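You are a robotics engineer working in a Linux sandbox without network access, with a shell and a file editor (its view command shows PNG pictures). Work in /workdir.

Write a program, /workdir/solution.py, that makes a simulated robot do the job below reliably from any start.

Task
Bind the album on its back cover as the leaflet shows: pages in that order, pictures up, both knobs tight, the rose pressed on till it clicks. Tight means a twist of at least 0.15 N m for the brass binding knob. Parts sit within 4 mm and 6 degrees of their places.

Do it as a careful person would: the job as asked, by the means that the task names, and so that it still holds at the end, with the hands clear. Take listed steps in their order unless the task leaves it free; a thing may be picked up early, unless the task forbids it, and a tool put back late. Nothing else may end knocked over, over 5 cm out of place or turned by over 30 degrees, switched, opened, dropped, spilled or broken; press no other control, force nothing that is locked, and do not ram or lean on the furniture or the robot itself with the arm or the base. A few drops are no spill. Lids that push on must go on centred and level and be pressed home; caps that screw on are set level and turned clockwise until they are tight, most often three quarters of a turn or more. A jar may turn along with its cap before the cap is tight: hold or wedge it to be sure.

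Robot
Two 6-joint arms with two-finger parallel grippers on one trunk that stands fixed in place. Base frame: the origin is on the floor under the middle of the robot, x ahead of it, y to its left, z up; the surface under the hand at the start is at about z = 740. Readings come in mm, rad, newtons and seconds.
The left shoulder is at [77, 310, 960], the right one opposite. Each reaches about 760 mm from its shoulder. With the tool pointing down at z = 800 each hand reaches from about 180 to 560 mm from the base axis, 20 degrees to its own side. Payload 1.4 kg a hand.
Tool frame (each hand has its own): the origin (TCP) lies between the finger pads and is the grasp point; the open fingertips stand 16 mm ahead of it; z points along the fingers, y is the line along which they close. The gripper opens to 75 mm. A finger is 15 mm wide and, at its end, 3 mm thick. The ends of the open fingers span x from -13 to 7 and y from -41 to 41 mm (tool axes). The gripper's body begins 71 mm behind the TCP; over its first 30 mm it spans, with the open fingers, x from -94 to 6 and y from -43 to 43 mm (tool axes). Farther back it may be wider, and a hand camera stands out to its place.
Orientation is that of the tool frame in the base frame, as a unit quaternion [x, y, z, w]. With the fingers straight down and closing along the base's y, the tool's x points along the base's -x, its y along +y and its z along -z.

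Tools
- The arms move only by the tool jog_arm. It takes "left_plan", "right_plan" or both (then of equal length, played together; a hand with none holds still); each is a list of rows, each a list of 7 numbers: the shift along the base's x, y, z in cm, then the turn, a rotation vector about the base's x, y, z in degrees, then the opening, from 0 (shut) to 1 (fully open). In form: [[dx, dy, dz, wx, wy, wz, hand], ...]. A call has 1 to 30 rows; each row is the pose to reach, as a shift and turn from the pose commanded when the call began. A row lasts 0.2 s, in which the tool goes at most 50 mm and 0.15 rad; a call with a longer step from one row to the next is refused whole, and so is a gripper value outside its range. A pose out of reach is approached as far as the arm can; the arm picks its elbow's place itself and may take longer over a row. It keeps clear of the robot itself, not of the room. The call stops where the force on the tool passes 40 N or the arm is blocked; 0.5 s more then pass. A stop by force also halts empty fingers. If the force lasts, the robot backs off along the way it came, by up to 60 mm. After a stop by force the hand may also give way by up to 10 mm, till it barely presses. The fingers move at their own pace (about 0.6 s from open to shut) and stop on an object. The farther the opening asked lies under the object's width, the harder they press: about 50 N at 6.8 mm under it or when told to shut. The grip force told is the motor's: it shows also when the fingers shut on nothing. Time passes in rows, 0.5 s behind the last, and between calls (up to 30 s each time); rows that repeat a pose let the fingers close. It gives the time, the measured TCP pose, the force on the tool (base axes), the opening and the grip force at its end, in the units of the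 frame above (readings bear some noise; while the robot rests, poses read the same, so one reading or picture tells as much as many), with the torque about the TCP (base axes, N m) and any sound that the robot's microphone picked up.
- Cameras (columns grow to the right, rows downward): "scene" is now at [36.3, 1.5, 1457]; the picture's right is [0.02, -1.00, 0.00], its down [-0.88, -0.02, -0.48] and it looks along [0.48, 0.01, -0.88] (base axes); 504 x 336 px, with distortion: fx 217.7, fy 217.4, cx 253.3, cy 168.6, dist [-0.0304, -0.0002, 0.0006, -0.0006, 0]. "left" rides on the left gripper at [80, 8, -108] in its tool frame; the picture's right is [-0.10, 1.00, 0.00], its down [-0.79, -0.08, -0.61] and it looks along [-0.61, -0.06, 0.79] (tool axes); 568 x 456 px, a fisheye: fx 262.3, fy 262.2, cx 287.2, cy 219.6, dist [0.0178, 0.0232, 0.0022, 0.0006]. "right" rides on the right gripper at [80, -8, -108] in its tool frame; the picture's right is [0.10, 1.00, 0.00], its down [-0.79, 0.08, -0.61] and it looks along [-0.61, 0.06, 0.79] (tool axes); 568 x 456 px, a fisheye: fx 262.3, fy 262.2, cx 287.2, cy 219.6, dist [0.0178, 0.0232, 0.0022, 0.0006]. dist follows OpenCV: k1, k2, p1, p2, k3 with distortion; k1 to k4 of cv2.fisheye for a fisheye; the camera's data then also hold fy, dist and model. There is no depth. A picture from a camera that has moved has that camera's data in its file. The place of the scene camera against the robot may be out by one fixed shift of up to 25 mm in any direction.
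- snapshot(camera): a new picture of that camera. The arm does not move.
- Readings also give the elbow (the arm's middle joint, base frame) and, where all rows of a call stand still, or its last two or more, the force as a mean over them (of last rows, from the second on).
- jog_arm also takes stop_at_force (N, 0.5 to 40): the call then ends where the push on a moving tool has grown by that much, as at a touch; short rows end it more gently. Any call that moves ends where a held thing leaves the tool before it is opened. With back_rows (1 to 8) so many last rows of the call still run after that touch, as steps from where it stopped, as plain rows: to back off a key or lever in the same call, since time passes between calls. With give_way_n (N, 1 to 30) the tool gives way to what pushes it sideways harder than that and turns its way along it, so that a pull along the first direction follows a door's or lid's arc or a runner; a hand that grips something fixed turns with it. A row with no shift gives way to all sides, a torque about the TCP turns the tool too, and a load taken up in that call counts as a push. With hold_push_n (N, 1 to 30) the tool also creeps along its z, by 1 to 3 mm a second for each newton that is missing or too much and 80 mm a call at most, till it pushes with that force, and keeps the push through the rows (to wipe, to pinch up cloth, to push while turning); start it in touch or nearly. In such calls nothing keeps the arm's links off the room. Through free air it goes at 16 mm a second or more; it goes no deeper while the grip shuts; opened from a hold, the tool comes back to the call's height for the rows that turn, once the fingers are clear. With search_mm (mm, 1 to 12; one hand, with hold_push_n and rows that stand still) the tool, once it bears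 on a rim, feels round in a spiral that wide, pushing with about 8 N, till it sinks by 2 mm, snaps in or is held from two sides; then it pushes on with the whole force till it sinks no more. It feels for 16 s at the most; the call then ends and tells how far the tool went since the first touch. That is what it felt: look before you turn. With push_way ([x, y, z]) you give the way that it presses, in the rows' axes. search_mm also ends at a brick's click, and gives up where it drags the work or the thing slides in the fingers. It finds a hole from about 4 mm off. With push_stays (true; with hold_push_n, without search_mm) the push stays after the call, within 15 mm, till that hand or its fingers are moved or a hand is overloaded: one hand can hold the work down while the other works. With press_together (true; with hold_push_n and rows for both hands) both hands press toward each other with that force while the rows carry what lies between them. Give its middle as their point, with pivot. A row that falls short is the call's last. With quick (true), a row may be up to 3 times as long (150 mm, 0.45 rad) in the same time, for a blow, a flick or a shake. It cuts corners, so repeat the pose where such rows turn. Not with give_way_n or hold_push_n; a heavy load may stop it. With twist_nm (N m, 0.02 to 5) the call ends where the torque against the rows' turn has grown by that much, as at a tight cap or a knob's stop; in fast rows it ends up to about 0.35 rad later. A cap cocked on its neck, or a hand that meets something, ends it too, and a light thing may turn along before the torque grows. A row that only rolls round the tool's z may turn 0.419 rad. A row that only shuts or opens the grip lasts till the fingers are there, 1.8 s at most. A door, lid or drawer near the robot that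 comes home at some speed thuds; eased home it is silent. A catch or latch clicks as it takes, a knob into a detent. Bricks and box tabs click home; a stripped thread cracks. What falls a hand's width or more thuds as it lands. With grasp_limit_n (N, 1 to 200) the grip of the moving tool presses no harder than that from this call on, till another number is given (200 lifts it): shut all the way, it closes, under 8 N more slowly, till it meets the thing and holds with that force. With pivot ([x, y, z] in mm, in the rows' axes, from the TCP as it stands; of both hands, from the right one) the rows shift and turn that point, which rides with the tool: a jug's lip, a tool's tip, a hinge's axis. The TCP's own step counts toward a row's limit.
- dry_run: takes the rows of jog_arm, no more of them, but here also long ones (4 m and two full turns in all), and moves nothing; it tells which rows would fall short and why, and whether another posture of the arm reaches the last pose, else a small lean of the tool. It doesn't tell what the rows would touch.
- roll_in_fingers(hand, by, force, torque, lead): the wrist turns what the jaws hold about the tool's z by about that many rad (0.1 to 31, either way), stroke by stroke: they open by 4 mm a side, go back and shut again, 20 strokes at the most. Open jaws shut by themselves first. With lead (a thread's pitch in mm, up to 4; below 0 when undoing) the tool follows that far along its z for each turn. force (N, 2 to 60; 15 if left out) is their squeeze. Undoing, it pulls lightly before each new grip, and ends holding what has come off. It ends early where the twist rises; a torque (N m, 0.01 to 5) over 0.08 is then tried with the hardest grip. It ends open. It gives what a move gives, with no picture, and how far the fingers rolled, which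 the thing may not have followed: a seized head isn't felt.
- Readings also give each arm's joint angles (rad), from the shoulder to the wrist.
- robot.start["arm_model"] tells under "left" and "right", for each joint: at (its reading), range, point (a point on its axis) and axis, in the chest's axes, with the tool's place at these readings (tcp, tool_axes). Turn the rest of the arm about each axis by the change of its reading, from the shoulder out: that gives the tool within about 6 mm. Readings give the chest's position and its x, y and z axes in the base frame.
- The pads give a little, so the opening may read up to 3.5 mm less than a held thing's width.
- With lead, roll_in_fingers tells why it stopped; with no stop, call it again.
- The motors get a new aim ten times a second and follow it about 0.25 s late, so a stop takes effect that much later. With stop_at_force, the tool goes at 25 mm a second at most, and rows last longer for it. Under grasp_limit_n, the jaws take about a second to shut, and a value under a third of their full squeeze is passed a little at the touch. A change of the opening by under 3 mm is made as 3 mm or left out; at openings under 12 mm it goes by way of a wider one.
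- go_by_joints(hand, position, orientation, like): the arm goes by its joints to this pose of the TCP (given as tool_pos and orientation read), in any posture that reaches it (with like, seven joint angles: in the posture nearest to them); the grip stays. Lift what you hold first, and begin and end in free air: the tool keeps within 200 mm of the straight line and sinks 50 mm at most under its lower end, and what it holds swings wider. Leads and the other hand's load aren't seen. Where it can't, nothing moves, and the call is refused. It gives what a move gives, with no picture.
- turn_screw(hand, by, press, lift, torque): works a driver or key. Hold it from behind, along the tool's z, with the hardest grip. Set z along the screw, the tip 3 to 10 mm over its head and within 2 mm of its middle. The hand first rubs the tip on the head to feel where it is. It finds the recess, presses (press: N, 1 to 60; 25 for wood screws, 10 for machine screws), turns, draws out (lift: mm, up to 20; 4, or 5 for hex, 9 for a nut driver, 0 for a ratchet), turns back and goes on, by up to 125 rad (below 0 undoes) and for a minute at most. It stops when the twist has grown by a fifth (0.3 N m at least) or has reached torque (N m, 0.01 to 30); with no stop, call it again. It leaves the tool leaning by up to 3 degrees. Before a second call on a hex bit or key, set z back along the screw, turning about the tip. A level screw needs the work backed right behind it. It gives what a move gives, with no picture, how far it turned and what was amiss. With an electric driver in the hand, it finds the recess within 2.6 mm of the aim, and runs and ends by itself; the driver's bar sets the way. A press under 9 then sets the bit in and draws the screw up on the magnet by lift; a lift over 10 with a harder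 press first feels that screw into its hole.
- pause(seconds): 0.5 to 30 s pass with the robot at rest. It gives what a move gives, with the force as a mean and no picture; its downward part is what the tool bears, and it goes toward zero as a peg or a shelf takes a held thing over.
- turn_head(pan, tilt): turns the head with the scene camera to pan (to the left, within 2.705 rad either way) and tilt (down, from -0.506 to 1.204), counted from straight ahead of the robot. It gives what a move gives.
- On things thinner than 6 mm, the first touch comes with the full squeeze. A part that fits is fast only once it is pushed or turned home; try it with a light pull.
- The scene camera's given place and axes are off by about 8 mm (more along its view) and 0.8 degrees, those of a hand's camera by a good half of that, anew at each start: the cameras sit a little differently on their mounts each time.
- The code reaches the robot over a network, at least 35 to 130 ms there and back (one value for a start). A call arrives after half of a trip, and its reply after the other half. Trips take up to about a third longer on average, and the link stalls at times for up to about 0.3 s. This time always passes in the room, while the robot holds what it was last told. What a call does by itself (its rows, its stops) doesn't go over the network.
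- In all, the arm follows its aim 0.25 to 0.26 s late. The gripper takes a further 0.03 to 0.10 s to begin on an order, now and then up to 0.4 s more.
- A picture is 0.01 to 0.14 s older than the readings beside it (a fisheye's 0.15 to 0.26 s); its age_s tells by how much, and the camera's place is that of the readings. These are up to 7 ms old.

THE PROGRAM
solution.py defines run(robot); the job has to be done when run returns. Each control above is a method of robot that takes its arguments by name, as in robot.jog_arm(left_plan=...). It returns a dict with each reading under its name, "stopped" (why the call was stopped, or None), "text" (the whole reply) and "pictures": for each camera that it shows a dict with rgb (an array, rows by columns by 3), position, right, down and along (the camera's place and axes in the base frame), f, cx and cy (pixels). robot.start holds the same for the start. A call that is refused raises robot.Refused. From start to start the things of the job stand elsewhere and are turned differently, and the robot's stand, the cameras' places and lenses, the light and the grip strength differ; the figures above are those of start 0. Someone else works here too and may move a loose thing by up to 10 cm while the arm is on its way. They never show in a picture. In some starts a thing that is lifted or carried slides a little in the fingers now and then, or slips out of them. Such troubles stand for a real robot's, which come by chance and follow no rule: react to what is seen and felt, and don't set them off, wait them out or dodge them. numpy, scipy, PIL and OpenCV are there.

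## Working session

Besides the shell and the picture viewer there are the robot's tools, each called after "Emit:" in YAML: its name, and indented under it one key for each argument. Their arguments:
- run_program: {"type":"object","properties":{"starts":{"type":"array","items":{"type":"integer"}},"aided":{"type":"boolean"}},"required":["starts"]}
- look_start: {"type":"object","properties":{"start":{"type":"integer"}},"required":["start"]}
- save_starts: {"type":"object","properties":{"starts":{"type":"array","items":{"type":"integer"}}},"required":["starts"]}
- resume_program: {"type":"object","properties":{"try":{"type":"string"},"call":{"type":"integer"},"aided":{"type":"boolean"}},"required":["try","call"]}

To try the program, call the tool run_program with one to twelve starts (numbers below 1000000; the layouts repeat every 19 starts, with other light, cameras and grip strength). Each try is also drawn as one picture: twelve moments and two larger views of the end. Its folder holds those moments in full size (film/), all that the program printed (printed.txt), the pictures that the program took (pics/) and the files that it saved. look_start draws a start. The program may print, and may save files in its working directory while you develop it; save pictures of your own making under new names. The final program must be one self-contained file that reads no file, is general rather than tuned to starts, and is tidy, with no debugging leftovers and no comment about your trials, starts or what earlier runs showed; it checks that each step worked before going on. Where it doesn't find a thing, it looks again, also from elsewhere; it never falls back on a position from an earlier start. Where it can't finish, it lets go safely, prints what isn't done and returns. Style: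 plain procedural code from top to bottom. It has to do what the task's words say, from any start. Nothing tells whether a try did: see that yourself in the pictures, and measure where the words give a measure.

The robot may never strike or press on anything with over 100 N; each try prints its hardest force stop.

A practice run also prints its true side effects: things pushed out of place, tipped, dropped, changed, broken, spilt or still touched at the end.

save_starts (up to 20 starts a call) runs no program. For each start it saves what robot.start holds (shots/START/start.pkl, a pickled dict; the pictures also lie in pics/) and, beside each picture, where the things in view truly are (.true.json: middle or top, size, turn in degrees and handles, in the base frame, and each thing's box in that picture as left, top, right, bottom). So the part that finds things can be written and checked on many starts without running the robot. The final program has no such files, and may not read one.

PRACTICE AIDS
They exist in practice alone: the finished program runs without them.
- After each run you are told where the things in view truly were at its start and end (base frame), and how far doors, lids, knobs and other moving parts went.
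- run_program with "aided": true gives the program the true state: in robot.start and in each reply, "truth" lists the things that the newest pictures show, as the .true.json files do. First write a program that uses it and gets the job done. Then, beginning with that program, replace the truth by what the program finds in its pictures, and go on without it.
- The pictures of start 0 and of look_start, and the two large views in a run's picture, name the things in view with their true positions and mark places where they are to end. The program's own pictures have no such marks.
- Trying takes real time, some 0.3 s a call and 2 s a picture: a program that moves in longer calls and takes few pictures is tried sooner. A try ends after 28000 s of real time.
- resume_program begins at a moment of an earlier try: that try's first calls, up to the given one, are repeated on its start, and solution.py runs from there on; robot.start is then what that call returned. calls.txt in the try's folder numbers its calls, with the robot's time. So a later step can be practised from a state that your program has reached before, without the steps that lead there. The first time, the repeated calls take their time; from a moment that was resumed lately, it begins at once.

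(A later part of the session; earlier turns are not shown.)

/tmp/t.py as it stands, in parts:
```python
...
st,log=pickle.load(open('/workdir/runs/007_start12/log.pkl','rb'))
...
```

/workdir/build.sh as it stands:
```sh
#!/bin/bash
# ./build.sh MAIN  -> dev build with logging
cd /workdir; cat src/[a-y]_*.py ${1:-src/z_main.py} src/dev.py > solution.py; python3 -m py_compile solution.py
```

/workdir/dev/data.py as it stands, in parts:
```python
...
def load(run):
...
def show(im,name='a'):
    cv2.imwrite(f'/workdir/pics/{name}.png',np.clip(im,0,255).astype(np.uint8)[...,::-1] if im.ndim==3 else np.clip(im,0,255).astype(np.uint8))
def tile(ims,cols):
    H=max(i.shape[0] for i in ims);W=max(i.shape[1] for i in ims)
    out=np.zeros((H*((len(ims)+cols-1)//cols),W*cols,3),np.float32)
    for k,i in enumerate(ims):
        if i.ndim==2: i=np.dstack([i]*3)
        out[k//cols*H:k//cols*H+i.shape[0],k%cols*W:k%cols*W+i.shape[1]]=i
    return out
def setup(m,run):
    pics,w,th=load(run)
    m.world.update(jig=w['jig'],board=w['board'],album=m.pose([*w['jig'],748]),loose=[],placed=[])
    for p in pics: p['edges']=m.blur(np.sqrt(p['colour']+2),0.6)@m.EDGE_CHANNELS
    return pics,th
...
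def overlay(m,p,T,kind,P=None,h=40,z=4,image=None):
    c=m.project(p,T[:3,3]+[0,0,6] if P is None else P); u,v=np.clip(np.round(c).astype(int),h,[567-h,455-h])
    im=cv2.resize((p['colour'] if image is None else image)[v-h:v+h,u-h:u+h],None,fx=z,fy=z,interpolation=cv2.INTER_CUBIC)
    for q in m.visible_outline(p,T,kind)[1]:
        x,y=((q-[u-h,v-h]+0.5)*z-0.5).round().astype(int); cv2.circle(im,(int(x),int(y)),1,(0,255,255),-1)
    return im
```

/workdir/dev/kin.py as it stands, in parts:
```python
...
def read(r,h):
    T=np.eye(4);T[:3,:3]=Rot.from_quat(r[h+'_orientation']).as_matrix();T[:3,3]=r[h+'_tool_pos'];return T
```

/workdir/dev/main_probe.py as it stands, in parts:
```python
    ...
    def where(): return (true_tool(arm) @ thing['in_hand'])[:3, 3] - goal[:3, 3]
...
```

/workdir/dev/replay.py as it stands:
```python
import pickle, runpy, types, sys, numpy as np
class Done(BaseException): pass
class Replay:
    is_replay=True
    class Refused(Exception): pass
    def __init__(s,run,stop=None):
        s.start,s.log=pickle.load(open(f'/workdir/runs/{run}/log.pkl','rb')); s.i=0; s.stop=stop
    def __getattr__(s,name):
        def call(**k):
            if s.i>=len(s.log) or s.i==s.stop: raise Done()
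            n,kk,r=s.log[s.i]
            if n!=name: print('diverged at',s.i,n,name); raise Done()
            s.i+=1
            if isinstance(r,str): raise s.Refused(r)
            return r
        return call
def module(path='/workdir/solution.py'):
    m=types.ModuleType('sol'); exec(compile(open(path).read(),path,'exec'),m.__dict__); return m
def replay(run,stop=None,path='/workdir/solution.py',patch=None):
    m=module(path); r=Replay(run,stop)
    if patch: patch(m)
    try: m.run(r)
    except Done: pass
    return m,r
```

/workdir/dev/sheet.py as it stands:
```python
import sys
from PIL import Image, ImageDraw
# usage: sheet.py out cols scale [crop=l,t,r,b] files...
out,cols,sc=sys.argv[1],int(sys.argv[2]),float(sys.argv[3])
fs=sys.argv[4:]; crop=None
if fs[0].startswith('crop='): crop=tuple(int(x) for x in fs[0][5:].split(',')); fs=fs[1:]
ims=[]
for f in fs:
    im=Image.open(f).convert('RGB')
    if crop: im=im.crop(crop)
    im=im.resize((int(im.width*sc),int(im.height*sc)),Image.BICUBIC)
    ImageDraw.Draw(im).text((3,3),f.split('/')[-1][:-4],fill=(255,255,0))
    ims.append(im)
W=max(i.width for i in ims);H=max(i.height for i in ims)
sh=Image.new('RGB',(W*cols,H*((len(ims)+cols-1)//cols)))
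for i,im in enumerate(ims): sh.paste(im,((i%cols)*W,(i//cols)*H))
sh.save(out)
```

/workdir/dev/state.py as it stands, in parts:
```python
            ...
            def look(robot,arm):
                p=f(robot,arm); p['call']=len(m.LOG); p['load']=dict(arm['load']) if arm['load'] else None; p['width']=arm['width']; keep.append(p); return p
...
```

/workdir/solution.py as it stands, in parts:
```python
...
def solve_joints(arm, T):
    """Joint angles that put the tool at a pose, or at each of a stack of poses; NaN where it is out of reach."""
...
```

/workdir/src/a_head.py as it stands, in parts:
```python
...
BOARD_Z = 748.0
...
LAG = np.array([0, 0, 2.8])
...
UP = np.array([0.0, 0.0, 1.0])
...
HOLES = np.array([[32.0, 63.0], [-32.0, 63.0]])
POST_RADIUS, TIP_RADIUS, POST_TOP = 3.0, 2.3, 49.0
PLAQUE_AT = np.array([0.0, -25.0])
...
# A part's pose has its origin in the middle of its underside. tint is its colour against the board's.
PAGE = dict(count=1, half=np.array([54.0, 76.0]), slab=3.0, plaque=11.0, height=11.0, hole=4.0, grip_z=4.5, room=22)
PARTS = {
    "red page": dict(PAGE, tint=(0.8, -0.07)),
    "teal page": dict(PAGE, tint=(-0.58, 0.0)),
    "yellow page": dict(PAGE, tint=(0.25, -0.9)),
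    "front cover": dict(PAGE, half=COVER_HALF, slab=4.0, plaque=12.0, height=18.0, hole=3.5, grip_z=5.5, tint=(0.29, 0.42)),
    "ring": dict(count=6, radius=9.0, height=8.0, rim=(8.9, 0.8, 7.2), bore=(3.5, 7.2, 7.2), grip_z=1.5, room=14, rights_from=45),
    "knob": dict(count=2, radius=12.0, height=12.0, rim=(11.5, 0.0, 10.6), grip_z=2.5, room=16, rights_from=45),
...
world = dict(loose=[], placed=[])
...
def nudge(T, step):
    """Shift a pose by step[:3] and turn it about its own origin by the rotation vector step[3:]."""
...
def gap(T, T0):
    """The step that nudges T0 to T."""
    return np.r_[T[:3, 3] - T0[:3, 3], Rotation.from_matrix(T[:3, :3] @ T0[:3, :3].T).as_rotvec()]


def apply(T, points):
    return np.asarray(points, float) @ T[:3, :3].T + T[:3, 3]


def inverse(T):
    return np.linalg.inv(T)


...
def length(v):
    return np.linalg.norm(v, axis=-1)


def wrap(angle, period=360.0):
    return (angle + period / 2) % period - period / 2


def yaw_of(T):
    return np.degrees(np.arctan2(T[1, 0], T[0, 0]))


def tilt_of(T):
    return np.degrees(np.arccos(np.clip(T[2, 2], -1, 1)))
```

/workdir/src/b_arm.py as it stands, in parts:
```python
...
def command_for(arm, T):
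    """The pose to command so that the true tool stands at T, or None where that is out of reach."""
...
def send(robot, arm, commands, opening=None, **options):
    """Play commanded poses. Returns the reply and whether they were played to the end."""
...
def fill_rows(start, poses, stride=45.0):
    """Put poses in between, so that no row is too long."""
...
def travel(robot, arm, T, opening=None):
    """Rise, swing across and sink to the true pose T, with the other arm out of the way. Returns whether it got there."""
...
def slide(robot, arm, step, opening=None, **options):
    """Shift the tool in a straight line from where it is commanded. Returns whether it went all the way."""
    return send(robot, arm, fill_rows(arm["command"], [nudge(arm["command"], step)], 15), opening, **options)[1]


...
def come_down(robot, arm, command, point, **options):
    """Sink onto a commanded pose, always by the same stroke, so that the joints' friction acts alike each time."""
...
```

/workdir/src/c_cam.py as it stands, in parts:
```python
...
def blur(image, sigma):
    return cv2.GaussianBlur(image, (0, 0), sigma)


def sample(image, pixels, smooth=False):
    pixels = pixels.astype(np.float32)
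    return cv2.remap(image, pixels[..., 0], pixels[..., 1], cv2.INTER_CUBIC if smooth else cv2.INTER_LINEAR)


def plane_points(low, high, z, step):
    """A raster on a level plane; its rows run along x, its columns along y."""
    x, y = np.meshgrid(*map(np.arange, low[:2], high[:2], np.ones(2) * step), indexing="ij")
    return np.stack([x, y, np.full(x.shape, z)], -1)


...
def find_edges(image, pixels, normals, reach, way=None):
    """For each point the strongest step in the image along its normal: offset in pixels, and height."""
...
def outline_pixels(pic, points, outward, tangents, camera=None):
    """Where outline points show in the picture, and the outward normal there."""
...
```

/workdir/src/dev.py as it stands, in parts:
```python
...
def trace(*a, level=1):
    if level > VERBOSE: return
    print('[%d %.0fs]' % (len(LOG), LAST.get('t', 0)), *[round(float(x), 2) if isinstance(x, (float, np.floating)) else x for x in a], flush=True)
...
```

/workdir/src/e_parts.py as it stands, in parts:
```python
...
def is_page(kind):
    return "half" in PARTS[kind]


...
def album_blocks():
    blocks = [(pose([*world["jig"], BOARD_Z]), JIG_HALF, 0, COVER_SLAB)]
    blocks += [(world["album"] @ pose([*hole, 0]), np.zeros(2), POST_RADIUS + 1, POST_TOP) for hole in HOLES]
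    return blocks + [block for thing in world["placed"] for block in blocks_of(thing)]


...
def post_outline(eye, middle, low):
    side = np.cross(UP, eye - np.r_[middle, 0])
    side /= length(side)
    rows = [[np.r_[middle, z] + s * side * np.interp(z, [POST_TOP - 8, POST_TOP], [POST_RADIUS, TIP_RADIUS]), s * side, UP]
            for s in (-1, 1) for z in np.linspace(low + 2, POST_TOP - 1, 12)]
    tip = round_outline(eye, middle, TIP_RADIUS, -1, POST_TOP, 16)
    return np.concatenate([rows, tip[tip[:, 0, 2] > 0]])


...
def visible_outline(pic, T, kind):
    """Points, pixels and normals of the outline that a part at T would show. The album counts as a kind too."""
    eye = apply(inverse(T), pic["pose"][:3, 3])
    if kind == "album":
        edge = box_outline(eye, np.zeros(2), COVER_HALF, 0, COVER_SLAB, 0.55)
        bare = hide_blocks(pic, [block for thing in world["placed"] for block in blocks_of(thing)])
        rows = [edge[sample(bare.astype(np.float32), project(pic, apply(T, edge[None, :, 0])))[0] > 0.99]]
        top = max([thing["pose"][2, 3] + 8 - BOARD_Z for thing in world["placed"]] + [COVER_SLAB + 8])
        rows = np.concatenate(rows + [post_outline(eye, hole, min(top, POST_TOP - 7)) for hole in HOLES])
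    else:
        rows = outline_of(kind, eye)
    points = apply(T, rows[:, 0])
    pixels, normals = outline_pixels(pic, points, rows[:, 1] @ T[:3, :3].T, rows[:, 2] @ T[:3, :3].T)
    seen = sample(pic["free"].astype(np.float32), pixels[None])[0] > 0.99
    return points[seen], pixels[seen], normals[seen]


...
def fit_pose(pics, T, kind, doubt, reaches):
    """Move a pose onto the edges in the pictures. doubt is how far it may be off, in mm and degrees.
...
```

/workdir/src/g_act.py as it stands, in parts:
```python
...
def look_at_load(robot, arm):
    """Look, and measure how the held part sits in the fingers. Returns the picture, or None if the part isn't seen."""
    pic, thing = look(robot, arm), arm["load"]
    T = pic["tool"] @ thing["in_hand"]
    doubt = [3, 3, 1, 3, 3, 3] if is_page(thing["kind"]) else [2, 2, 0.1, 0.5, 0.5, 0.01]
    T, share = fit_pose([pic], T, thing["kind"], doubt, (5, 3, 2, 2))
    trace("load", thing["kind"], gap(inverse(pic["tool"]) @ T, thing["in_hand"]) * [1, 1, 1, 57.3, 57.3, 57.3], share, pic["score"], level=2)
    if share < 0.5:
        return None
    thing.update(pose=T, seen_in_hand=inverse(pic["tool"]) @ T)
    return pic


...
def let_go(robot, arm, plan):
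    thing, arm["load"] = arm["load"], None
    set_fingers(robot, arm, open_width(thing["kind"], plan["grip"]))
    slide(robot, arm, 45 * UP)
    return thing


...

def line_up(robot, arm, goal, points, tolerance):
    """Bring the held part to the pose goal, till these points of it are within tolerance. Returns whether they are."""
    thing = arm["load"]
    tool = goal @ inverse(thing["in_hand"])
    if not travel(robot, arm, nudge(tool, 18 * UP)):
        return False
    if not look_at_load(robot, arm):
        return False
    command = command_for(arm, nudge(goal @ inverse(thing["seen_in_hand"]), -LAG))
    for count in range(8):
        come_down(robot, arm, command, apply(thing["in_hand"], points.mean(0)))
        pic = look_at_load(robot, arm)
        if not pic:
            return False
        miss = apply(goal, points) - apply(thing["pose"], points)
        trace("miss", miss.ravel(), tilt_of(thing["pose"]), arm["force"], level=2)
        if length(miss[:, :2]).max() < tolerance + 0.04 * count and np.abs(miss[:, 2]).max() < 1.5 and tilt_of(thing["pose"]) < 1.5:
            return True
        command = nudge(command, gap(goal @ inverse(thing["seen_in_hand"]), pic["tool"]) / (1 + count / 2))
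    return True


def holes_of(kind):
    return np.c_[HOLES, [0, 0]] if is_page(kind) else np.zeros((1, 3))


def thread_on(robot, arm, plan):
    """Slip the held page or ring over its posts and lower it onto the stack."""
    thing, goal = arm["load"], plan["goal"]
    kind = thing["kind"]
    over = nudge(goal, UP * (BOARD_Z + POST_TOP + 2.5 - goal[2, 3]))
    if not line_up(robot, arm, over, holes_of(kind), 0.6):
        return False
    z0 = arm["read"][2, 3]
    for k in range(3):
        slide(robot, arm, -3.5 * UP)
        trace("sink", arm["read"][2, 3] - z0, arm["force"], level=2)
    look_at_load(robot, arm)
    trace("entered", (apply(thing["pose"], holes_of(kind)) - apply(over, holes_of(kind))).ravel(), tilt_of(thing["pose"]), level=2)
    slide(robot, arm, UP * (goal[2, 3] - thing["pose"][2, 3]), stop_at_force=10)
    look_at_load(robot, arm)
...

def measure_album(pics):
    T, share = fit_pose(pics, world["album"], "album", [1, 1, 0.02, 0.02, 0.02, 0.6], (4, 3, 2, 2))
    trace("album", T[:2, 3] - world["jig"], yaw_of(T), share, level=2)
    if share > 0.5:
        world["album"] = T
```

```bash
cd /workdir && head -12 runs/012_start8/printed.txt | cut -c1-250; python3 - <<'EOF'
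import pickle,numpy as np
np.set_printoptions(precision=2,suppress=True,linewidth=200)
s,L=pickle.load(open('/workdir/runs/012_start8/log.pkl','rb'))
for i,(n,k,r) in enumerate(L[:46]):
    if n=='jog_arm' and i>12:
        print(i,np.array(k['left_plan'][-1])*[10,10,10,1,1,1,1],'S' if 'search_mm' in k else ' ',r['left_tool_pos'],r['left_orientation'],r['left_force'],r['stopped'] and r['stopped'][:40])
        if 'search_mm' in k: print([l for l in r['text'].split('\n') if not l.startswith(('left_','right_','chest','head','t:'))])
EOF
```

```text
1 [-0.7   0.66 -0.77] [ -0.6    0.63 -10.07] 5.2 -> [ -0.36   0.86 -10.6 ] [-0.2  0.2  6.8] 6.7s
2 [-0.35 -0.54  0.81] [ -1.16  -0.51 -13.35] 0.4 -> [ -0.63  -0.07 -19.45] [1.3 1.  0.6] 6.7s
[16 152s] STOPPED stopped in row 1 (left hand): it sank and bears again, or is held from two sides; the commanded pose is now the measured one
search stopped in row 1 (left hand): it sank and bears again, or is held from two sides; the commanded pose is now the measured one
3 [0.01 1.12 1.02] [ -0.28   1.03 -10.29] 5.2 -> [ -0.21  -0.4  -43.88] [-0.75  0.15  5.27] 12.5s
4 [-1.77  1.87 -0.1 ] [  0.1    1.46 -10.47] 4.6 -> [  0.11   0.86 -11.07] [-0.6  0.   6.1] 6.4s
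5 [ 1.18  0.51 -0.  ] [ 1.78  0.62 -3.92] 6.3 -> [ 1.76 -0.73 -4.64] [-0.2  0.6  9.4] 6.4s
search head pan, tilt: [0.148, 0.998]
6 [-0.38  2.48 -0.11] [-0.48  2.68 -4.11] 8.0 -> [ 0.17  2.9  -4.34] [-0.25  0.32  6.73] 17.8s
7 [-10.22   6.01  -4.34] [-9.92  6.05 -5.81] 11.5 -> [-9.58  5.24 -6.73] [-1.4  1.1 15.2] 6.4s
8 [-9.65  7.94 -4.3 ] [-9.47  7.96 -5.71] 11.7 -> [-8.7   6.73 -6.39] [-0.9  0.9 14.8] 6.4s
[40 217s] STOPPED stopped in row 1 (left hand): it sank and bears again, or is held from two sides; the commanded pose is now the measured one
13 [  0.58   2.   -12.72   0.03   0.1   -0.03   0.  ]   [431.7, 211.1, 818.7] [-0.158, 0.984, -0.017, 0.079] [-1.3, -0.1, 0.1] None
14 [  0.   0. -13.   0.   0.   0.   0.]   [431.4, 211.0, 807.3] [-0.158, 0.984, -0.017, 0.079] [-0.8, 0.0, 5.2] None
15 [0. 0. 0. 0. 0. 0. 0.] S [431.7, 210.0, 773.3] [-0.156, 0.985, -0.025, 0.068] [-1.4, -0.4, 0.9] stopped in row 1 (left hand): it sank an
["left joints allow a turn about the tool's z of: [2.618, -1.571]", 'the left tool went since the first touch: [0.7, 0.1, -34.4]', 'stopped in row 1 (left hand): it sank and bears again, or is held from two sides; the commanded pose is now the measured one']
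16 [ 0.    0.   55.88  0.    0.    0.    0.  ]   [430.7, 210.9, 824.0] [-0.158, 0.985, -0.024, 0.066] [0.3, -0.8, -1.4] None
17 [ -3.5    0.93 -13.18   0.77  -0.7    0.43   0.  ]   [429.9, 211.9, 817.6] [-0.161, 0.984, -0.018, 0.08] [-0.8, -0.5, 0.3] None
18 [  0.   0. -13.   0.   0.   0.   0.]   [431.7, 211.5, 807.3] [-0.161, 0.983, -0.019, 0.082] [-1.9, -0.3, 4.6] None
19 [ 0.  0. -6.  0.  0.  0.  0.]   [431.7, 211.0, 806.8] [-0.159, 0.984, -0.022, 0.082] [-0.6, 0.0, 6.1] None
20 [ 0.    0.   23.07  0.    0.    0.    0.  ]   [429.8, 211.3, 813.8] [-0.16, 0.984, -0.02, 0.077] [-0.2, 0.2, -1.0] None
21 [ 2.19 -0.43 -4.07  0.    0.    0.    0.  ]   [432.8, 210.6, 817.8] [-0.16, 0.984, -0.02, 0.081] [0.6, 0.0, -0.1] None
22 [  0.   0. -13.   0.   0.   0.   0.]   [433.4, 210.7, 813.9] [-0.16, 0.984, -0.02, 0.081] [-1.9, 0.6, 6.3] None
23 [ 0.  0. -6.  0.  0.  0.  0.]   [433.3, 209.6, 813.3] [-0.158, 0.984, -0.026, 0.082] [-0.2, 0.6, 9.4] None
24 [ 0.    0.   16.64  0.    0.    0.    0.  ]   [433.3, 210.1, 815.1] [-0.159, 0.984, -0.026, 0.082] [-1.8, -0.9, 1.1] None
25 [-1.32  1.8   2.36  0.    0.    0.    0.  ]   [431.3, 212.6, 817.7] [-0.162, 0.983, -0.018, 0.081] [-0.8, -0.9, 0.7] None
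26 [  0.   0. -13.   0.   0.   0.   0.]   [431.2, 212.8, 813.6] [-0.162, 0.983, -0.018, 0.081] [0.1, 0.3, 8.0] None
27 [0. 0. 0. 0. 0. 0. 0.] S [431.4, 213.7, 814.2] [-0.152, 0.983, -0.034, 0.093] [-1.2, -1.1, 6.8] None
["left joints allow a turn about the tool's z of: [2.618, -1.571]", 'the left tool went since the first touch: [0.2, 0.0, -0.2]']
28 [ 0.    0.   16.34  0.    0.    0.    0.  ]   [422.1, 217.9, 816.0] [-0.158, 0.984, -0.022, 0.075] [-1.2, -0.3, -0.4] None
29 [ -2.57  -3.62 -14.54   1.3    2.31   0.87   0.  ]   [422.0, 215.6, 812.3] [-0.166, 0.984, -0.002, 0.064] [-1.2, -0.4, 7.1] None
30 [  0.   0. -13.   0.   0.   0.   0.]   [422.3, 215.7, 810.8] [-0.166, 0.984, -0.003, 0.064] [-0.5, -0.3, 11.5] None
31 [ 0.  0. -6.  0.  0.  0.  0.]   [422.6, 215.1, 810.1] [-0.164, 0.984, -0.008, 0.065] [-1.4, 1.1, 15.2] None
32 [ 0.    0.   18.73  0.    0.    0.    0.  ]   [422.4, 214.7, 812.3] [-0.164, 0.984, -0.008, 0.065] [-0.5, 0.0, 7.1] None
33 [1.68 1.48 0.27 0.   0.   0.   0.  ]   [422.7, 217.8, 812.3] [-0.167, 0.984, -0.004, 0.061] [-0.9, 0.7, 4.8] None
34 [  0.   0. -13.   0.   0.   0.   0.]   [422.9, 217.9, 810.9] [-0.167, 0.984, -0.005, 0.061] [-2.2, 0.9, 11.7] None
35 [ 0.  0. -6.  0.  0.  0.  0.]   [423.7, 216.9, 810.3] [-0.164, 0.985, -0.01, 0.059] [-0.9, 0.9, 14.8] None
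36 [ 0.    0.   18.39  0.    0.    0.    0.  ]   [423.5, 218.2, 812.6] [-0.166, 0.984, -0.01, 0.06] [-0.6, 1.2, 6.1] None
37 [-2.24  0.05  0.61  0.    0.    0.    0.  ]   [418.6, 218.4, 805.5] [-0.168, 0.984, -0.002, 0.058] [-1.7, 0.0, 1.3] None
38 [  0.   0. -13.   0.   0.   0.   0.]   [413.6, 221.0, 791.5] [-0.167, 0.985, 0.005, 0.048] [-1.3, 1.1, 1.3] None
39 [0. 0. 0. 0. 0. 0. 0.] S [415.4, 230.1, 772.1] [-0.166, 0.985, 0.007, 0.053] [0.7, -0.4, -0.1] stopped in row 1 (left hand): it sank an
["left joints allow a turn about the tool's z of: [2.618, -1.571]", 'the left tool went since the first touch: [-0.8, 4.2, -8.0]', 'stopped in row 1 (left hand): it sank and bears again, or is held from two sides; the commanded pose is now the measured one']
40 [ 0.    0.   55.64  0.    0.    0.    0.  ]   [415.3, 229.8, 822.4] [-0.167, 0.985, 0.007, 0.051] [0.4, 0.8, -0.2] None
41 [ 14.49 -20.04 -11.74  -2.48  -3.    -0.94   0.  ]   [432.7, 208.2, 817.6] [-0.161, 0.983, -0.021, 0.082] [-0.9, 0.4, 0.2] None
42 [  0.   0. -13.   0.   0.   0.   0.]   [431.8, 208.4, 804.7] [-0.16, 0.984, -0.02, 0.08] [-1.5, -0.6, 1.0] None
43 [ 0.  0. -6.  0.  0.  0.  0.]   [432.6, 208.2, 798.5] [-0.16, 0.984, -0.021, 0.08] [0.4, -0.5, -0.2] None
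44 [ 0.    0.   31.21  0.    0.    0.    0.  ]   [429.7, 209.0, 823.4] [-0.161, 0.984, -0.019, 0.075] [0.9, 0.0, -1.0] None
45 [ -0.15   2.23 -12.21   0.     0.     0.     0.  ]   [432.3, 210.2, 818.0] [-0.159, 0.984, -0.022, 0.08] [-0.1, 0.2, 0.0] None
```

```bash
cd /workdir
cd dev && cat > t25.py <<'EOF'
from data import *
m=module()
R=[]
ims=[]
for run in ('007_start0','007_start5','007_start12','007_start18'):
    pics,th=setup(m,run)
    pics=[p for p in pics if p['located'] and m.length(p['pose'][:2,3]-m.world['jig'])<260]
    T,sh=m.fit_pose(pics,m.world['album'],'album',[1,1,.02,.02,.02,.6],(4,3,2,2))
    print(run,len(pics),T[:2,3]-m.world['jig'],m.yaw_of(T),sh)
    for p in pics:
        T1,s1=m.fit_pose([p],T,'album',[1,1,.02,.02,.02,.6],(3,2,2))
        eye=m.apply(m.inverse(T),p['pose'][:3,3])
        for hole in m.HOLES:
            o=m.post_outline(eye,hole,12); P=m.apply(T,o[:,0]); px,n=m.outline_pixels(p,P,o[:,1],o[:,2]); off,h=m.find_edges(p['edges'],px,n,2.5)
            if m.sample(p['free'].astype(np.float32),px[None])[0].min()<.99: continue
            e=eye-np.r_[hole,49]; sc=p['f']/m.length(e); el=np.degrees(np.arcsin(e[2]/m.length(e)))
            off=np.where(h>.3,off/sc,np.nan); k=len(off[24:])
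            c=o[24:,1,:2]@(-e[:2]/m.length(e[:2]))
            R.append([el,m.length(e),np.nanmedian(off[:8])/2+np.nanmedian(off[12:20])/2,(off[10:12].mean()+off[22:24].mean())/2,np.nanmedian(off[24:][c>.8]),np.nanmedian(off[24:][c<.8])])
            if m.length(e)<215: ims.append(overlay(m,p,T,'album',P=m.apply(T,np.r_[hole,40]),h=18,z=8))
        print('   ',(T1-T)[:2,3],'%.2f'%s1,end='')
    print()
R=np.array(R); R=R[np.argsort(R[:,0])]
for part in np.array_split(R,5): print(np.nanmedian(part,0))
show(tile(ims[:12],6))
EOF
python3 t25.py 2>&1 | grep -v Warn
```

```text
007_start0 14 [0.15 0.32] 0.002515725068053453 0.8922980588603632
    [-0.56  0.47] 0.77    [-0.36 -0.21] 0.88    [0.05 0.01] 0.82    [0.02 0.21] 0.96    [-0.34  0.17] 0.97    [-0.31 -0.33] 0.90    [-0.07 -0.45] 0.89    [ 0.11 -0.01] 0.88    [-0.09  0.21] 0.84    [ 0.13 -0.34] 0.95    [ 0.01 -0.02] 0.96    [0.35 0.25] 1.00    [0.63 0.16] 0.87    [0. 0.] 0.00
007_start5 13 [0.05 0.42] -0.11838141955790009 0.8821114369501466
    [-0.04  0.24] 0.89    [-0.02 -0.23] 0.96    [-0.   -0.14] 0.88    [-0.11  0.15] 0.93    [-0.06  0.19] 0.96    [0.05 0.01] 0.96    [-0.12  0.08] 0.88    [-0.06 -0.35] 0.83    [ 0.01 -1.27] 0.82    [-0.14 -0.51] 0.71    [ 0.48 -0.04] 0.91    [-0.13  0.03] 0.92    [-0.07  0.43] 0.76
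007_start12 14 [0.07 0.53] -0.0927567308256599 0.8871493803000652
    [-0.06  0.01] 0.96    [-0.11 -0.65] 0.94    [ 0.05 -0.06] 0.86    [-0.06  0.21] 0.86    [-0.09  0.42] 0.88    [0.55 0.16] 0.92    [-0.32  1.71] 0.84    [ 0.36 -0.06] 0.81    [0. 0.] 0.00    [0.28 0.14] 0.89    [0.07 0.22] 0.86    [0.49 0.02] 0.84    [ 0.26 -1.29] 0.97    [-0.2   0.09] 0.96
007_start18 13 [0.11 0.3 ] -0.00808469887468198 0.8720436628259551
    [-0.24  0.22] 0.79    [-0.23 -0.46] 0.82    [-0.09  0.16] 0.86    [-0.09 -0.04] 0.97    [-0.3   0.13] 0.94    [ 0.59 -0.03] 0.82    [-0.12 -0.82] 0.90    [ 0.06 -0.2 ] 0.84    [ 0.14 -0.18] 0.91    [-0.11  0.01] 0.88    [0.32 0.05] 0.96    [0.17 0.16] 0.96    [-0.38  0.12] 0.86
[ 32.82 302.64  -0.84  -0.06  -1.16  -0.93]
[ 38.13 264.37  -0.92   0.13  -0.96  -0.84]
[ 45.95 253.01  -0.86  -0.21  -1.16  -0.87]
[ 55.07 225.36  -0.64   0.02  -0.83  -0.48]
[ 75.72 215.72  -0.41   0.42  -0.04   0.11]
```

View /workdir/pics/a.png

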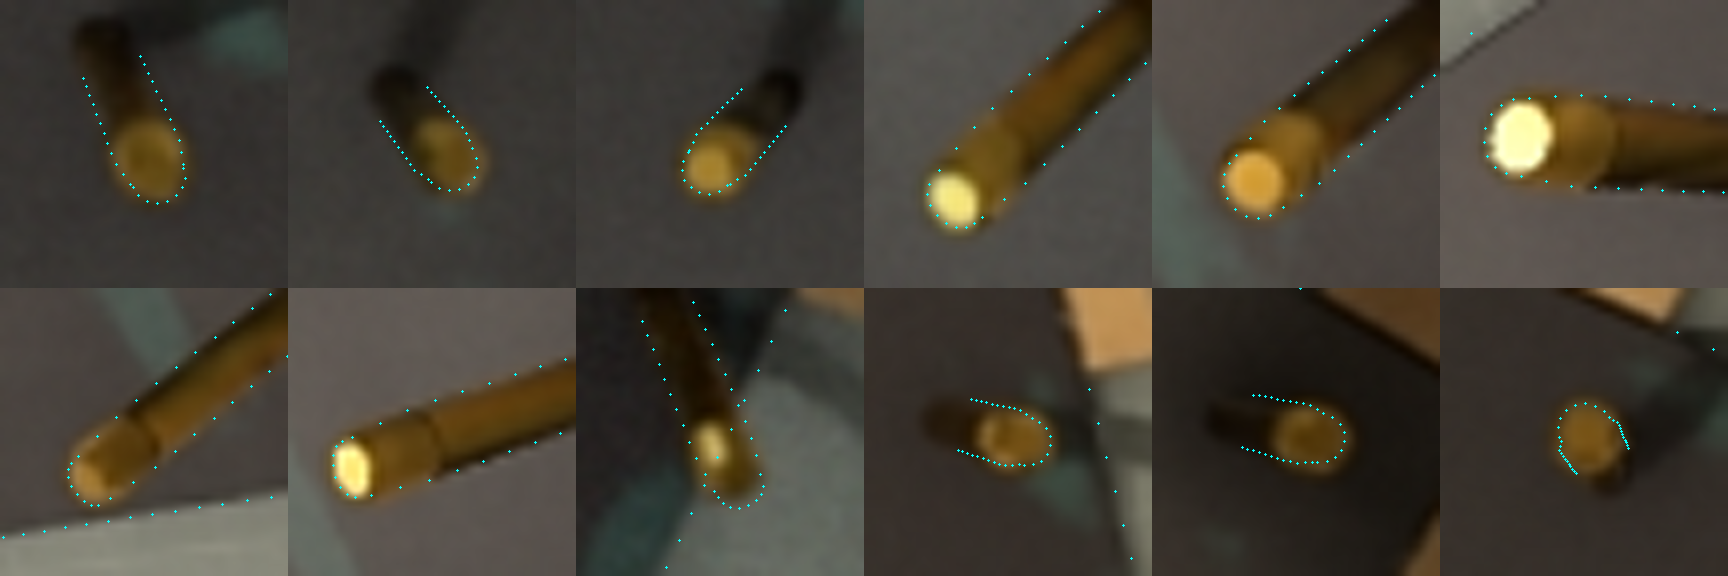

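```bash
cd /workdir && python3 - <<'EOF'
p='src/a_head.py'; s=open(p).read()
s=s.replace('POST_RADIUS, TIP_RADIUS, POST_TOP = 3.0, 2.3, 49.0','''# A post is a shaft with a collar, over which it narrows to its tip. Heights are above the board.
SHAFT_RADIUS, COLLAR_RADIUS, TIP_RADIUS = 2.4, 3.0, 2.0
COLLAR_Z, POST_TOP = 41.5, 48.5''')
s=s.replace('hole=4.0, grip_z=4.5','hole=4.0, grip_z=4.5').replace('rim=(8.9, 0.8, 7.2), bore=(3.5, 7.2, 7.2)','hole=3.6, rim=(8.9, 0.8, 7.2), bore=(3.5, 7.2, 7.2)')
open(p,'w').write(s)
p='src/e_parts.py'; s=open(p).read()
s=s.replace('POST_RADIUS + 1','COLLAR_RADIUS + 1')
s=s.replace('''    rows = [[np.r_[middle, z] + s * side * np.interp(z, [POST_TOP - 8, POST_TOP], [POST_RADIUS, TIP_RADIUS]), s * side, UP]
            for s in (-1, 1) for z in np.linspace(low + 2, POST_TOP - 1, 12)]''','''    heights = np.r_[np.arange(COLLAR_Z - 6, low, -3.0), np.linspace(COLLAR_Z + 0.5, POST_TOP - 0.5, 6)]
    radii = np.interp(heights, [COLLAR_Z - 1, COLLAR_Z, POST_TOP], [SHAFT_RADIUS, COLLAR_RADIUS, TIP_RADIUS])
    rows = [[np.r_[middle, z] + s * side * radius, s * side, UP] for s in (-1, 1) for z, radius in zip(heights, radii)]''')
s=s.replace('post_outline(eye, hole, min(top, POST_TOP - 7))','post_outline(eye, hole, top)')
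open(p,'w').write(s)
p='src/g_act.py'; s=open(p).read()
a=s.index('def line_up'); b=s.index('def measure_album')
s=s[:a]+'''def line_up(robot, arm, goal, points, tolerance):
    """Bring the held part down to the pose goal, till these points of it are within tolerance."""
    thing = arm["load"]
    if not travel(robot, arm, nudge(goal @ inverse(thing["in_hand"]), 18 * UP)) or not look_at_load(robot, arm):
        return False
    command = command_for(arm, nudge(goal @ inverse(thing["seen_in_hand"]), -LAG))
    for count in range(8):
        come_down(robot, arm, command, apply(thing["in_hand"], points.mean(0)))
        pic = look_at_load(robot, arm)
        if not pic:
            return False
        miss = apply(goal, points) - apply(thing["pose"], points)
        trace("miss", miss.ravel(), tilt_of(thing["pose"]), arm["force"], level=2)
        if length(miss[:, :2]).max() < tolerance + 0.05 * count and np.abs(miss[:, 2]).max() < 1.5 and tilt_of(thing["pose"]) < 1.5:
            break
        command = nudge(command, gap(goal @ inverse(thing["seen_in_hand"]), pic["tool"]) / (1 + count / 3))
    return True


def holes_of(kind):
    return np.c_[HOLES, [0, 0]] if is_page(kind) else np.zeros((1, 3))


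def peck_past_collar(robot, arm, goal):
    """Ease the held part over the tips and collars. Where it catches, lift it and try where the posts now seem to be."""
    thing = arm["load"]
    holes, bore = holes_of(thing["kind"]), PARTS[thing["kind"]]["hole"]
    middle = apply(goal, holes).mean(0)
    offsets = plane_points([-4, -4], [4.1, 4.1], 0, 0.2)[..., :2]
    belief = np.exp(-0.5 * (length(offsets) / 0.7) ** 2)
    command = nudge(arm["command"], UP * (BOARD_Z - apply(thing["pose"], holes)[:, 2].mean()))
    level, caught = POST_TOP, False
    for _ in range(30):
        rows = [nudge(command, UP * (level + rise)) for rise in (8.5, 8.5, 2, -4.5)]
        send(robot, arm, fill_rows(arm["command"], rows if caught else rows[-1:]))
        if not look_at_load(robot, arm):
            return False
        now = apply(thing["pose"], holes)
        height, miss = now[:, 2].max() - BOARD_Z, (now.mean(0) - middle)[:2]
        trace("peck", level, height, miss, wrap(yaw_of(thing["pose"]) - yaw_of(goal)), tilt_of(thing["pose"]), arm["force"], level=2)
        if height < COLLAR_Z - 2:
            return True
        caught = height > level - 2
        level = POST_TOP if height > POST_TOP - 2 else COLLAR_Z
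        on_tip = 0.5 + 0.48 * np.tanh((length(offsets - miss) - bore + TIP_RADIUS) / 0.4)
        on_collar = 0.5 + 0.4 * np.tanh((length(offsets - miss) - bore + COLLAR_RADIUS) / 0.4)
        belief = belief * (on_tip if level == POST_TOP else (1 - on_tip) * (on_collar if caught else 1))
        if caught:
            aim = offsets[np.unravel_index(blur(belief, 2).argmax(), belief.shape)]
            turn = np.radians(wrap(yaw_of(goal) - yaw_of(thing["pose"]))) * UP * is_page(thing["kind"])
            shift = np.r_[aim - miss, 0] + np.cross(turn, command[:3, 3] - middle)
            command = nudge(command, 0.7 * np.r_[shift, turn])
    return False


def thread_on(robot, arm, plan):
    """Slip the held page or ring over its posts and lower it onto the stack."""
    thing, goal = arm["load"], plan["goal"]
    kind = thing["kind"]
    over = nudge(goal, UP * (BOARD_Z + POST_TOP + 3 - goal[2, 3]))
    if not line_up(robot, arm, over, holes_of(kind), 0.8) or not peck_past_collar(robot, arm, goal):
        return False
    slide(robot, arm, UP * (goal[2, 3] - 0.5 - thing["pose"][2, 3]))
    look_at_load(robot, arm)
    trace("down", (apply(thing["pose"], holes_of(kind)) - apply(goal, holes_of(kind))).ravel(), tilt_of(thing["pose"]), arm["force"], level=2)
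    let_go(robot, arm, plan)
    pic = look(robot, arm)
    T, share = fit_pose([pic], goal, kind, [2, 2, 2, 2, 2, 2] if is_page(kind) else [2, 2, .02, .02, .02, .02], (4, 3, 2, 2))
    trace("placed", kind, gap(T, goal) * [1, 1, 1, 57.3, 57.3, 57.3], share)
    thing["pose"] = goal
    world["placed"].append(thing)
    measure_album([pic])
    return True


'''+s[b:]
s=s.replace('''    if share < 0.5:
        return None
    thing.update''','''    if share < 0.35:
        return None
    thing.update''')
s=s.replace('''share, pic["score"], level=2)''','''share, pic["score"], level=3)''')
open(p,'w').write(s)
EOF
./build.sh
```

```text
(no output)
```

Emit:
run_program:
  starts: [8]

```text
start 8: the program ran to its end; ended at 124 s after 76 calls; force stops 0; side effects: none; picture: runs/013_start8/film.png
truly, at the start (base frame, mm): red album page middle [445.0, -70.0, 753.0], turned -90.0 degrees; wooden spacer ring middle [338.0, 485.0, 752.0], turned -31.0 degrees; wooden spacer ring middle [281.0, 48.0, 752.0], turned -47.0 degrees; teal album page middle [295.0, 370.0, 753.0], turned -90.0 degrees; wooden spacer ring middle [263.0, 209.0, 752.0], turned -108.0 degrees; wooden spacer ring middle [299.0, 144.0, 752.0], turned 127.0 degrees; yellow album page middle [445.0, 370.0, 753.0], turned -90.0 degrees; wooden spacer ring middle [427.0, 263.0, 752.0], turned -28.0 degrees; wooden spacer ring middle [295.0, 259.0, 752.0], turned 83.0 degrees; purple front cover middle [295.0, -70.0, 757.0], turned -90.0 degrees; brass binding knob middle [445.0, 547.0, 754.0], turned -85.0 degrees; brass binding knob middle [499.0, 549.0, 754.0], turned 10.0 degrees; white cover rose middle [399.0, -284.0, 750.0], turned 80.0 degrees; album project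 board middle [355.0, 150.0, 746.0], turned -90.0 degrees; back cover middle [400.0, 150.0, 772.0], turned -90.0 degrees; album leaflet middle [664.0, 185.0, 873.0], turned -97.0 degrees
truly, at the end (base frame, mm): red album page middle [399.0, 149.0, 757.0], turned -90.0 degrees; wooden spacer ring middle [338.0, 485.0, 752.0], turned -31.0 degrees; wooden spacer ring middle [281.0, 48.0, 752.0], turned -47.0 degrees; teal album page middle [295.0, 370.0, 753.0], turned -90.0 degrees; wooden spacer ring middle [431.0, 172.0, 759.0], turned -95.0 degrees; wooden spacer ring middle [299.0, 144.0, 752.0], turned 127.0 degrees; yellow album page middle [445.0, 370.0, 753.0], turned -90.0 degrees; wooden spacer ring middle [427.0, 263.0, 752.0], turned -28.0 degrees; wooden spacer ring middle [295.0, 259.0, 752.0], turned 83.0 degrees; purple front cover middle [295.0, -70.0, 757.0], turned -90.0 degrees; brass binding knob middle [445.0, 547.0, 754.0], turned -85.0 degrees; brass binding knob middle [499.0, 549.0, 754.0], turned 10.0 degrees; white cover rose middle [399.0, -284.0, 750.0], turned 80.0 degrees; back cover middle [400.0, 150.0, 772.0], turned -90.0 degrees; album project board middle [355.0, 150.0, 746.0], turned -90.0 degrees; album leaflet middle [664.0, 185.0, 873.0], turned -97.0 degrees
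[6 12s] calibrate left 0 0.83 29.46
[8 17s] calibrate left 45 0.9 36.92
[10 22s] calibrate left -45 0.64 32.45
[21 46s] calibrate right 0 0.74 29.19
[23 50s] calibrate right 45 0.7 24.3
[25 56s] calibrate right -45 0.87 27.69
[33 70s] album [0.02 0.38] -0.15 0.93
[33 70s] page red page 0.86
[33 70s] page teal page 0.85
[33 70s] page yellow page 0.89
[33 70s] page front cover 0.95
[33 70s] ring [1.0, 1.0, 1.0, 1.0, 1.0, 1.0] rest 0.12
[33 70s] knob [1.0, 1.0] rest 0.05
[33 70s] rose [0.9] rest 0.33
[33 70s] ['red page', 'teal page', 'yellow page', 'front cover', 'ring', 'ring', 'ring', 'ring', 'ring', 'ring', 'knob', 'knob', 'rose']
[33 70s] STEP red page right [25.  0.] 4.97 False [425.5 -73.  748. ]
[35 76s] measured red page [430.19 -71.76 747.61] -0.05 0.42 0.93
[37 78s] measured red page [430.51 -71.78 747.44] 0.02 0.29 0.97
[37 78s] grip miss [-2.08  1.36  0.17 -0.21  0.18  0.25] [ 0.1 -0.6  0.3]
[38 79s] at grip [-0.78 -0.94  0.33  0.    0.09 -0.13] [ 0.4 -0.5  0.8]
[40 81s] shut [-0.68 -1.14  0.26  0.   -0.02 -0.28] [-1.05 -0.89  1.87] 49.0
[46 88s] miss [-1.66  2.93  1.41 -1.66  2.81  0.68] 0.67 [0.1 0.7 0.2]
[48 90s] miss [ 0.96 -2.6  -2.13  0.96 -2.28 -1.82] 0.26 [ 0.5  1.2 -0.2]
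[50 92s] miss [0.02 1.17 2.69 0.01 0.88 2.56] 0.13 [-1.2 -1.3 -0.8]
[52 94s] miss [-0.78 -0.16 -2.1  -0.78 -0.01 -1.72] 0.33 [ 0.6 -0.5  0.2]
[54 96s] miss [ 0.7   0.41 -0.64  0.7   0.46 -0.81] 0.17 [ 0.1  0.3 -0.1]
[56 97s] peck 48.5 43.5 [-0.72 -0.28] -0.1 0.2 [1.2 0.4 0.5]
[58 98s] peck 41.5 37.51 [-0.94 -0.1 ] -0.08 0.07 [0.6 0.9 0.1]
[60 99s] down [-1.22 -0.34 -0.04 -1.22 -0.38  0.21] 0.25 [-1.7 -2.3  0.1]
[63 102s] placed red page [-1.22 -1.6   0.23 -0.23  0.6   0.08] 0.95
[63 102s] album [0.71 0.91] -0.15 0.85
[63 102s] STEP ring left [5. 0.] 0.53 False [248.15 207.47 748.  ]
[66 113s] measured ring [247.83 207.26 748.  ] 0.0 0.0 0.98
[68 115s] measured ring [247.81 207.21 748.  ] 0.0 0.0 1.0
[68 115s] grip miss [-2.04  1.59  1.42 -0.25  0.63  0.05] [0.6 0.1 1.2]
[69 116s] at grip [ 0.12 -0.83 -0.24 -0.22  0.08 -0.1 ] [-0.9  0.4  1.6]
[71 117s] shut [ 0.34 -0.07 -0.61 -0.22  0.01  0.12] [-0.13  0.08  0.42] 16.1
[74 122s] STOPPED stopped in row 12 (left hand): the held thing left the tool; the commanded pose is now the measured one
failed at ring
[76 124s] cpu 16.5
```

```bash
cd /workdir/dev && cat > t26.py <<'EOF'
from data import *
from replay import replay
import io,contextlib
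out=[]
def patch(m):
    f=m.send
    def send(robot,arm,commands,*a,**k):
        r=f(robot,arm,commands,*a,**k)
        q=m.solve_joints(arm,commands[-1])
        out.append((len(m.LOG),arm['hand'],len(commands),m.gap(arm['read'],commands[-1])*m.D6,(arm['q']-q)*1000,arm['read'][:3,3]))
        return r
    m.send=send
with contextlib.redirect_stdout(io.StringIO()): m,r=replay(sys.argv[1],None,f'/workdir/runs/{sys.argv[1]}/solution.py',patch)
for o in out:
    if int(sys.argv[2])<=o[0]<=int(sys.argv[3]): print(*o[:3],o[3],o[4].round(),o[5])
EOF
python3 t26.py 013_start8 34 76; cd ..; ls runs/013_start8/pics | grep png | tail -4; python3 dev/sheet.py pics/a.png 3 1 $(ls runs/013_start8/pics/*png | tail -3)
```

```text
34 right 10 [ 0.55  1.7   3.61  0.33 -0.28  0.54] [ 2. -6. -3.  1. -4. -7.] [436.4 -95.7 812.4]
36 right 5 [ 1.41  1.25  3.21  0.24 -0.26  0.29] [ 0. -5. -7.  4. -3. -3.] [443.3 -94.6 772.1]
38 right 1 [ 0.6   0.29  3.45  0.23 -0.21 -0.  ] [ 0. -9.  1.  0. -1. -1.] [440.4 -94.2 766.5]
39 right 2 [ 0.9   0.09  3.75  0.23 -0.21 -0.  ] [-2. -9. -2.  5. -1. -1.] [440.7 -94.4 766.8]
41 right 2 [-3.4  -3.01 -5.15 -0.34  0.73 -0.11] [-2.  6.  8. -3. -1. -1.] [436.4 -97.5 777.9]
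43 right 15 [ 0.7  -1.03  1.84  0.03  0.19  0.19] [-4.  0. -7.  6. -6. -6.] [394.5 121.8 842.7]
45 right 5 [ 1.44 -2.47  1.48 -0.09  0.42 -0.11] [ -6.   3. -11.  13.  -8.  -5.] [395.2 122.  822. ]
47 right 5 [ 0.88 -0.41  3.27  0.11  0.37  0.29] [ -3.   3. -21.  16.  -8.  -6.] [392.9 126.9 824.7]
49 right 5 [ 0.81 -2.13  0.02 -0.07  0.53 -0.01] [-6.  5. -9. 10. -7. -4.] [393.3 123.4 820.1]
51 right 5 [ 1.69 -1.43  2.84  0.1   0.12  0.21] [-4. -3. -5.  6. -4. -6.] [394.4 124.7 824.5]
53 right 5 [ 1.72 -2.41  2.41 -0.01  0.43 -0.1 ] [ -7.   1. -11.  12.  -8.  -5.] [394.  123.7 823.2]
55 right 1 [ 0.22 -1.41  2.83 -0.06  0.42  0.12] [ -4.   1. -12.  14.  -6.  -5.] [392.5 124.7 815.4]
57 right 1 [ 0.12 -1.51  3.23 -0.06  0.42  0.12] [ -4.  -1. -10.  15.  -6.  -5.] [392.4 124.6 808.8]
59 right 3 [ 1.02 -1.51  2.92 -0.01  0.43 -0.1 ] [ -4.  -1. -12.  16.  -6.  -3.] [393.3 124.6 774.5]
61 right 2 [ 2.02  2.49  3.62  0.78 -0.29  0.05] [-0. -6. -2. -8. -6. -3.] [394.3 128.6 775.2]
62 right 4 [-0.58 -1.61 -5.78 -0.19  0.42  0.21] [ -2.   5.  12. -13.  -6.  -5.] [391.7 124.5 810.8]
64 right 26 [ 2.1  -0.67 -1.1  -0.23  0.01 -0.3 ] [ 3.  7. -3. -7.  5.  8.] [ 291.3 -425.7  957.4]
65 left 17 [ 1.4  -1.37  2.62 -0.3  -0.15 -0.06] [-2. -5. -7.  6. -5. -4.] [265.5 202.3 812. ]
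67 left 5 [ 1.73 -0.54  1.32  0.2  -0.37  0.12] [ 2. -3. -4.  5.  6.  3.] [265.1 200.9 772.8]
69 left 1 [ 1.87 -1.12  0.9   0.01 -0.31  0.04] [ 2. -2. -3. -1.  2.  2.] [263.2 201.9 767.8]
70 left 2 [ 1.87 -0.32  0.7   0.11 -0.27  0.2 ] [ 0. -1. -3. -1.  4.  2.] [263.2 202.7 767.6]
72 left 2 [-2.33  0.88 -2.6   0.29  0.45  0.17] [ 0.  9.  4. -3.  4.  2.] [259.  203.9 784.3]
74 left 12 [-0.93 -1.69  1.31 -0.11 -0.34 -0.53] [ 5. -6.  4. -4. -1. -6.] [434.6 211.2 840.9]
75 left 6 [-1.13 -1.39  0.71  0.09  0.13 -0.41] [ 5. -3.  1.  2.  0. -3.] [434.4 211.5 840.3]
085_left.png
088_left.png
090_left.png
094_left.png
```

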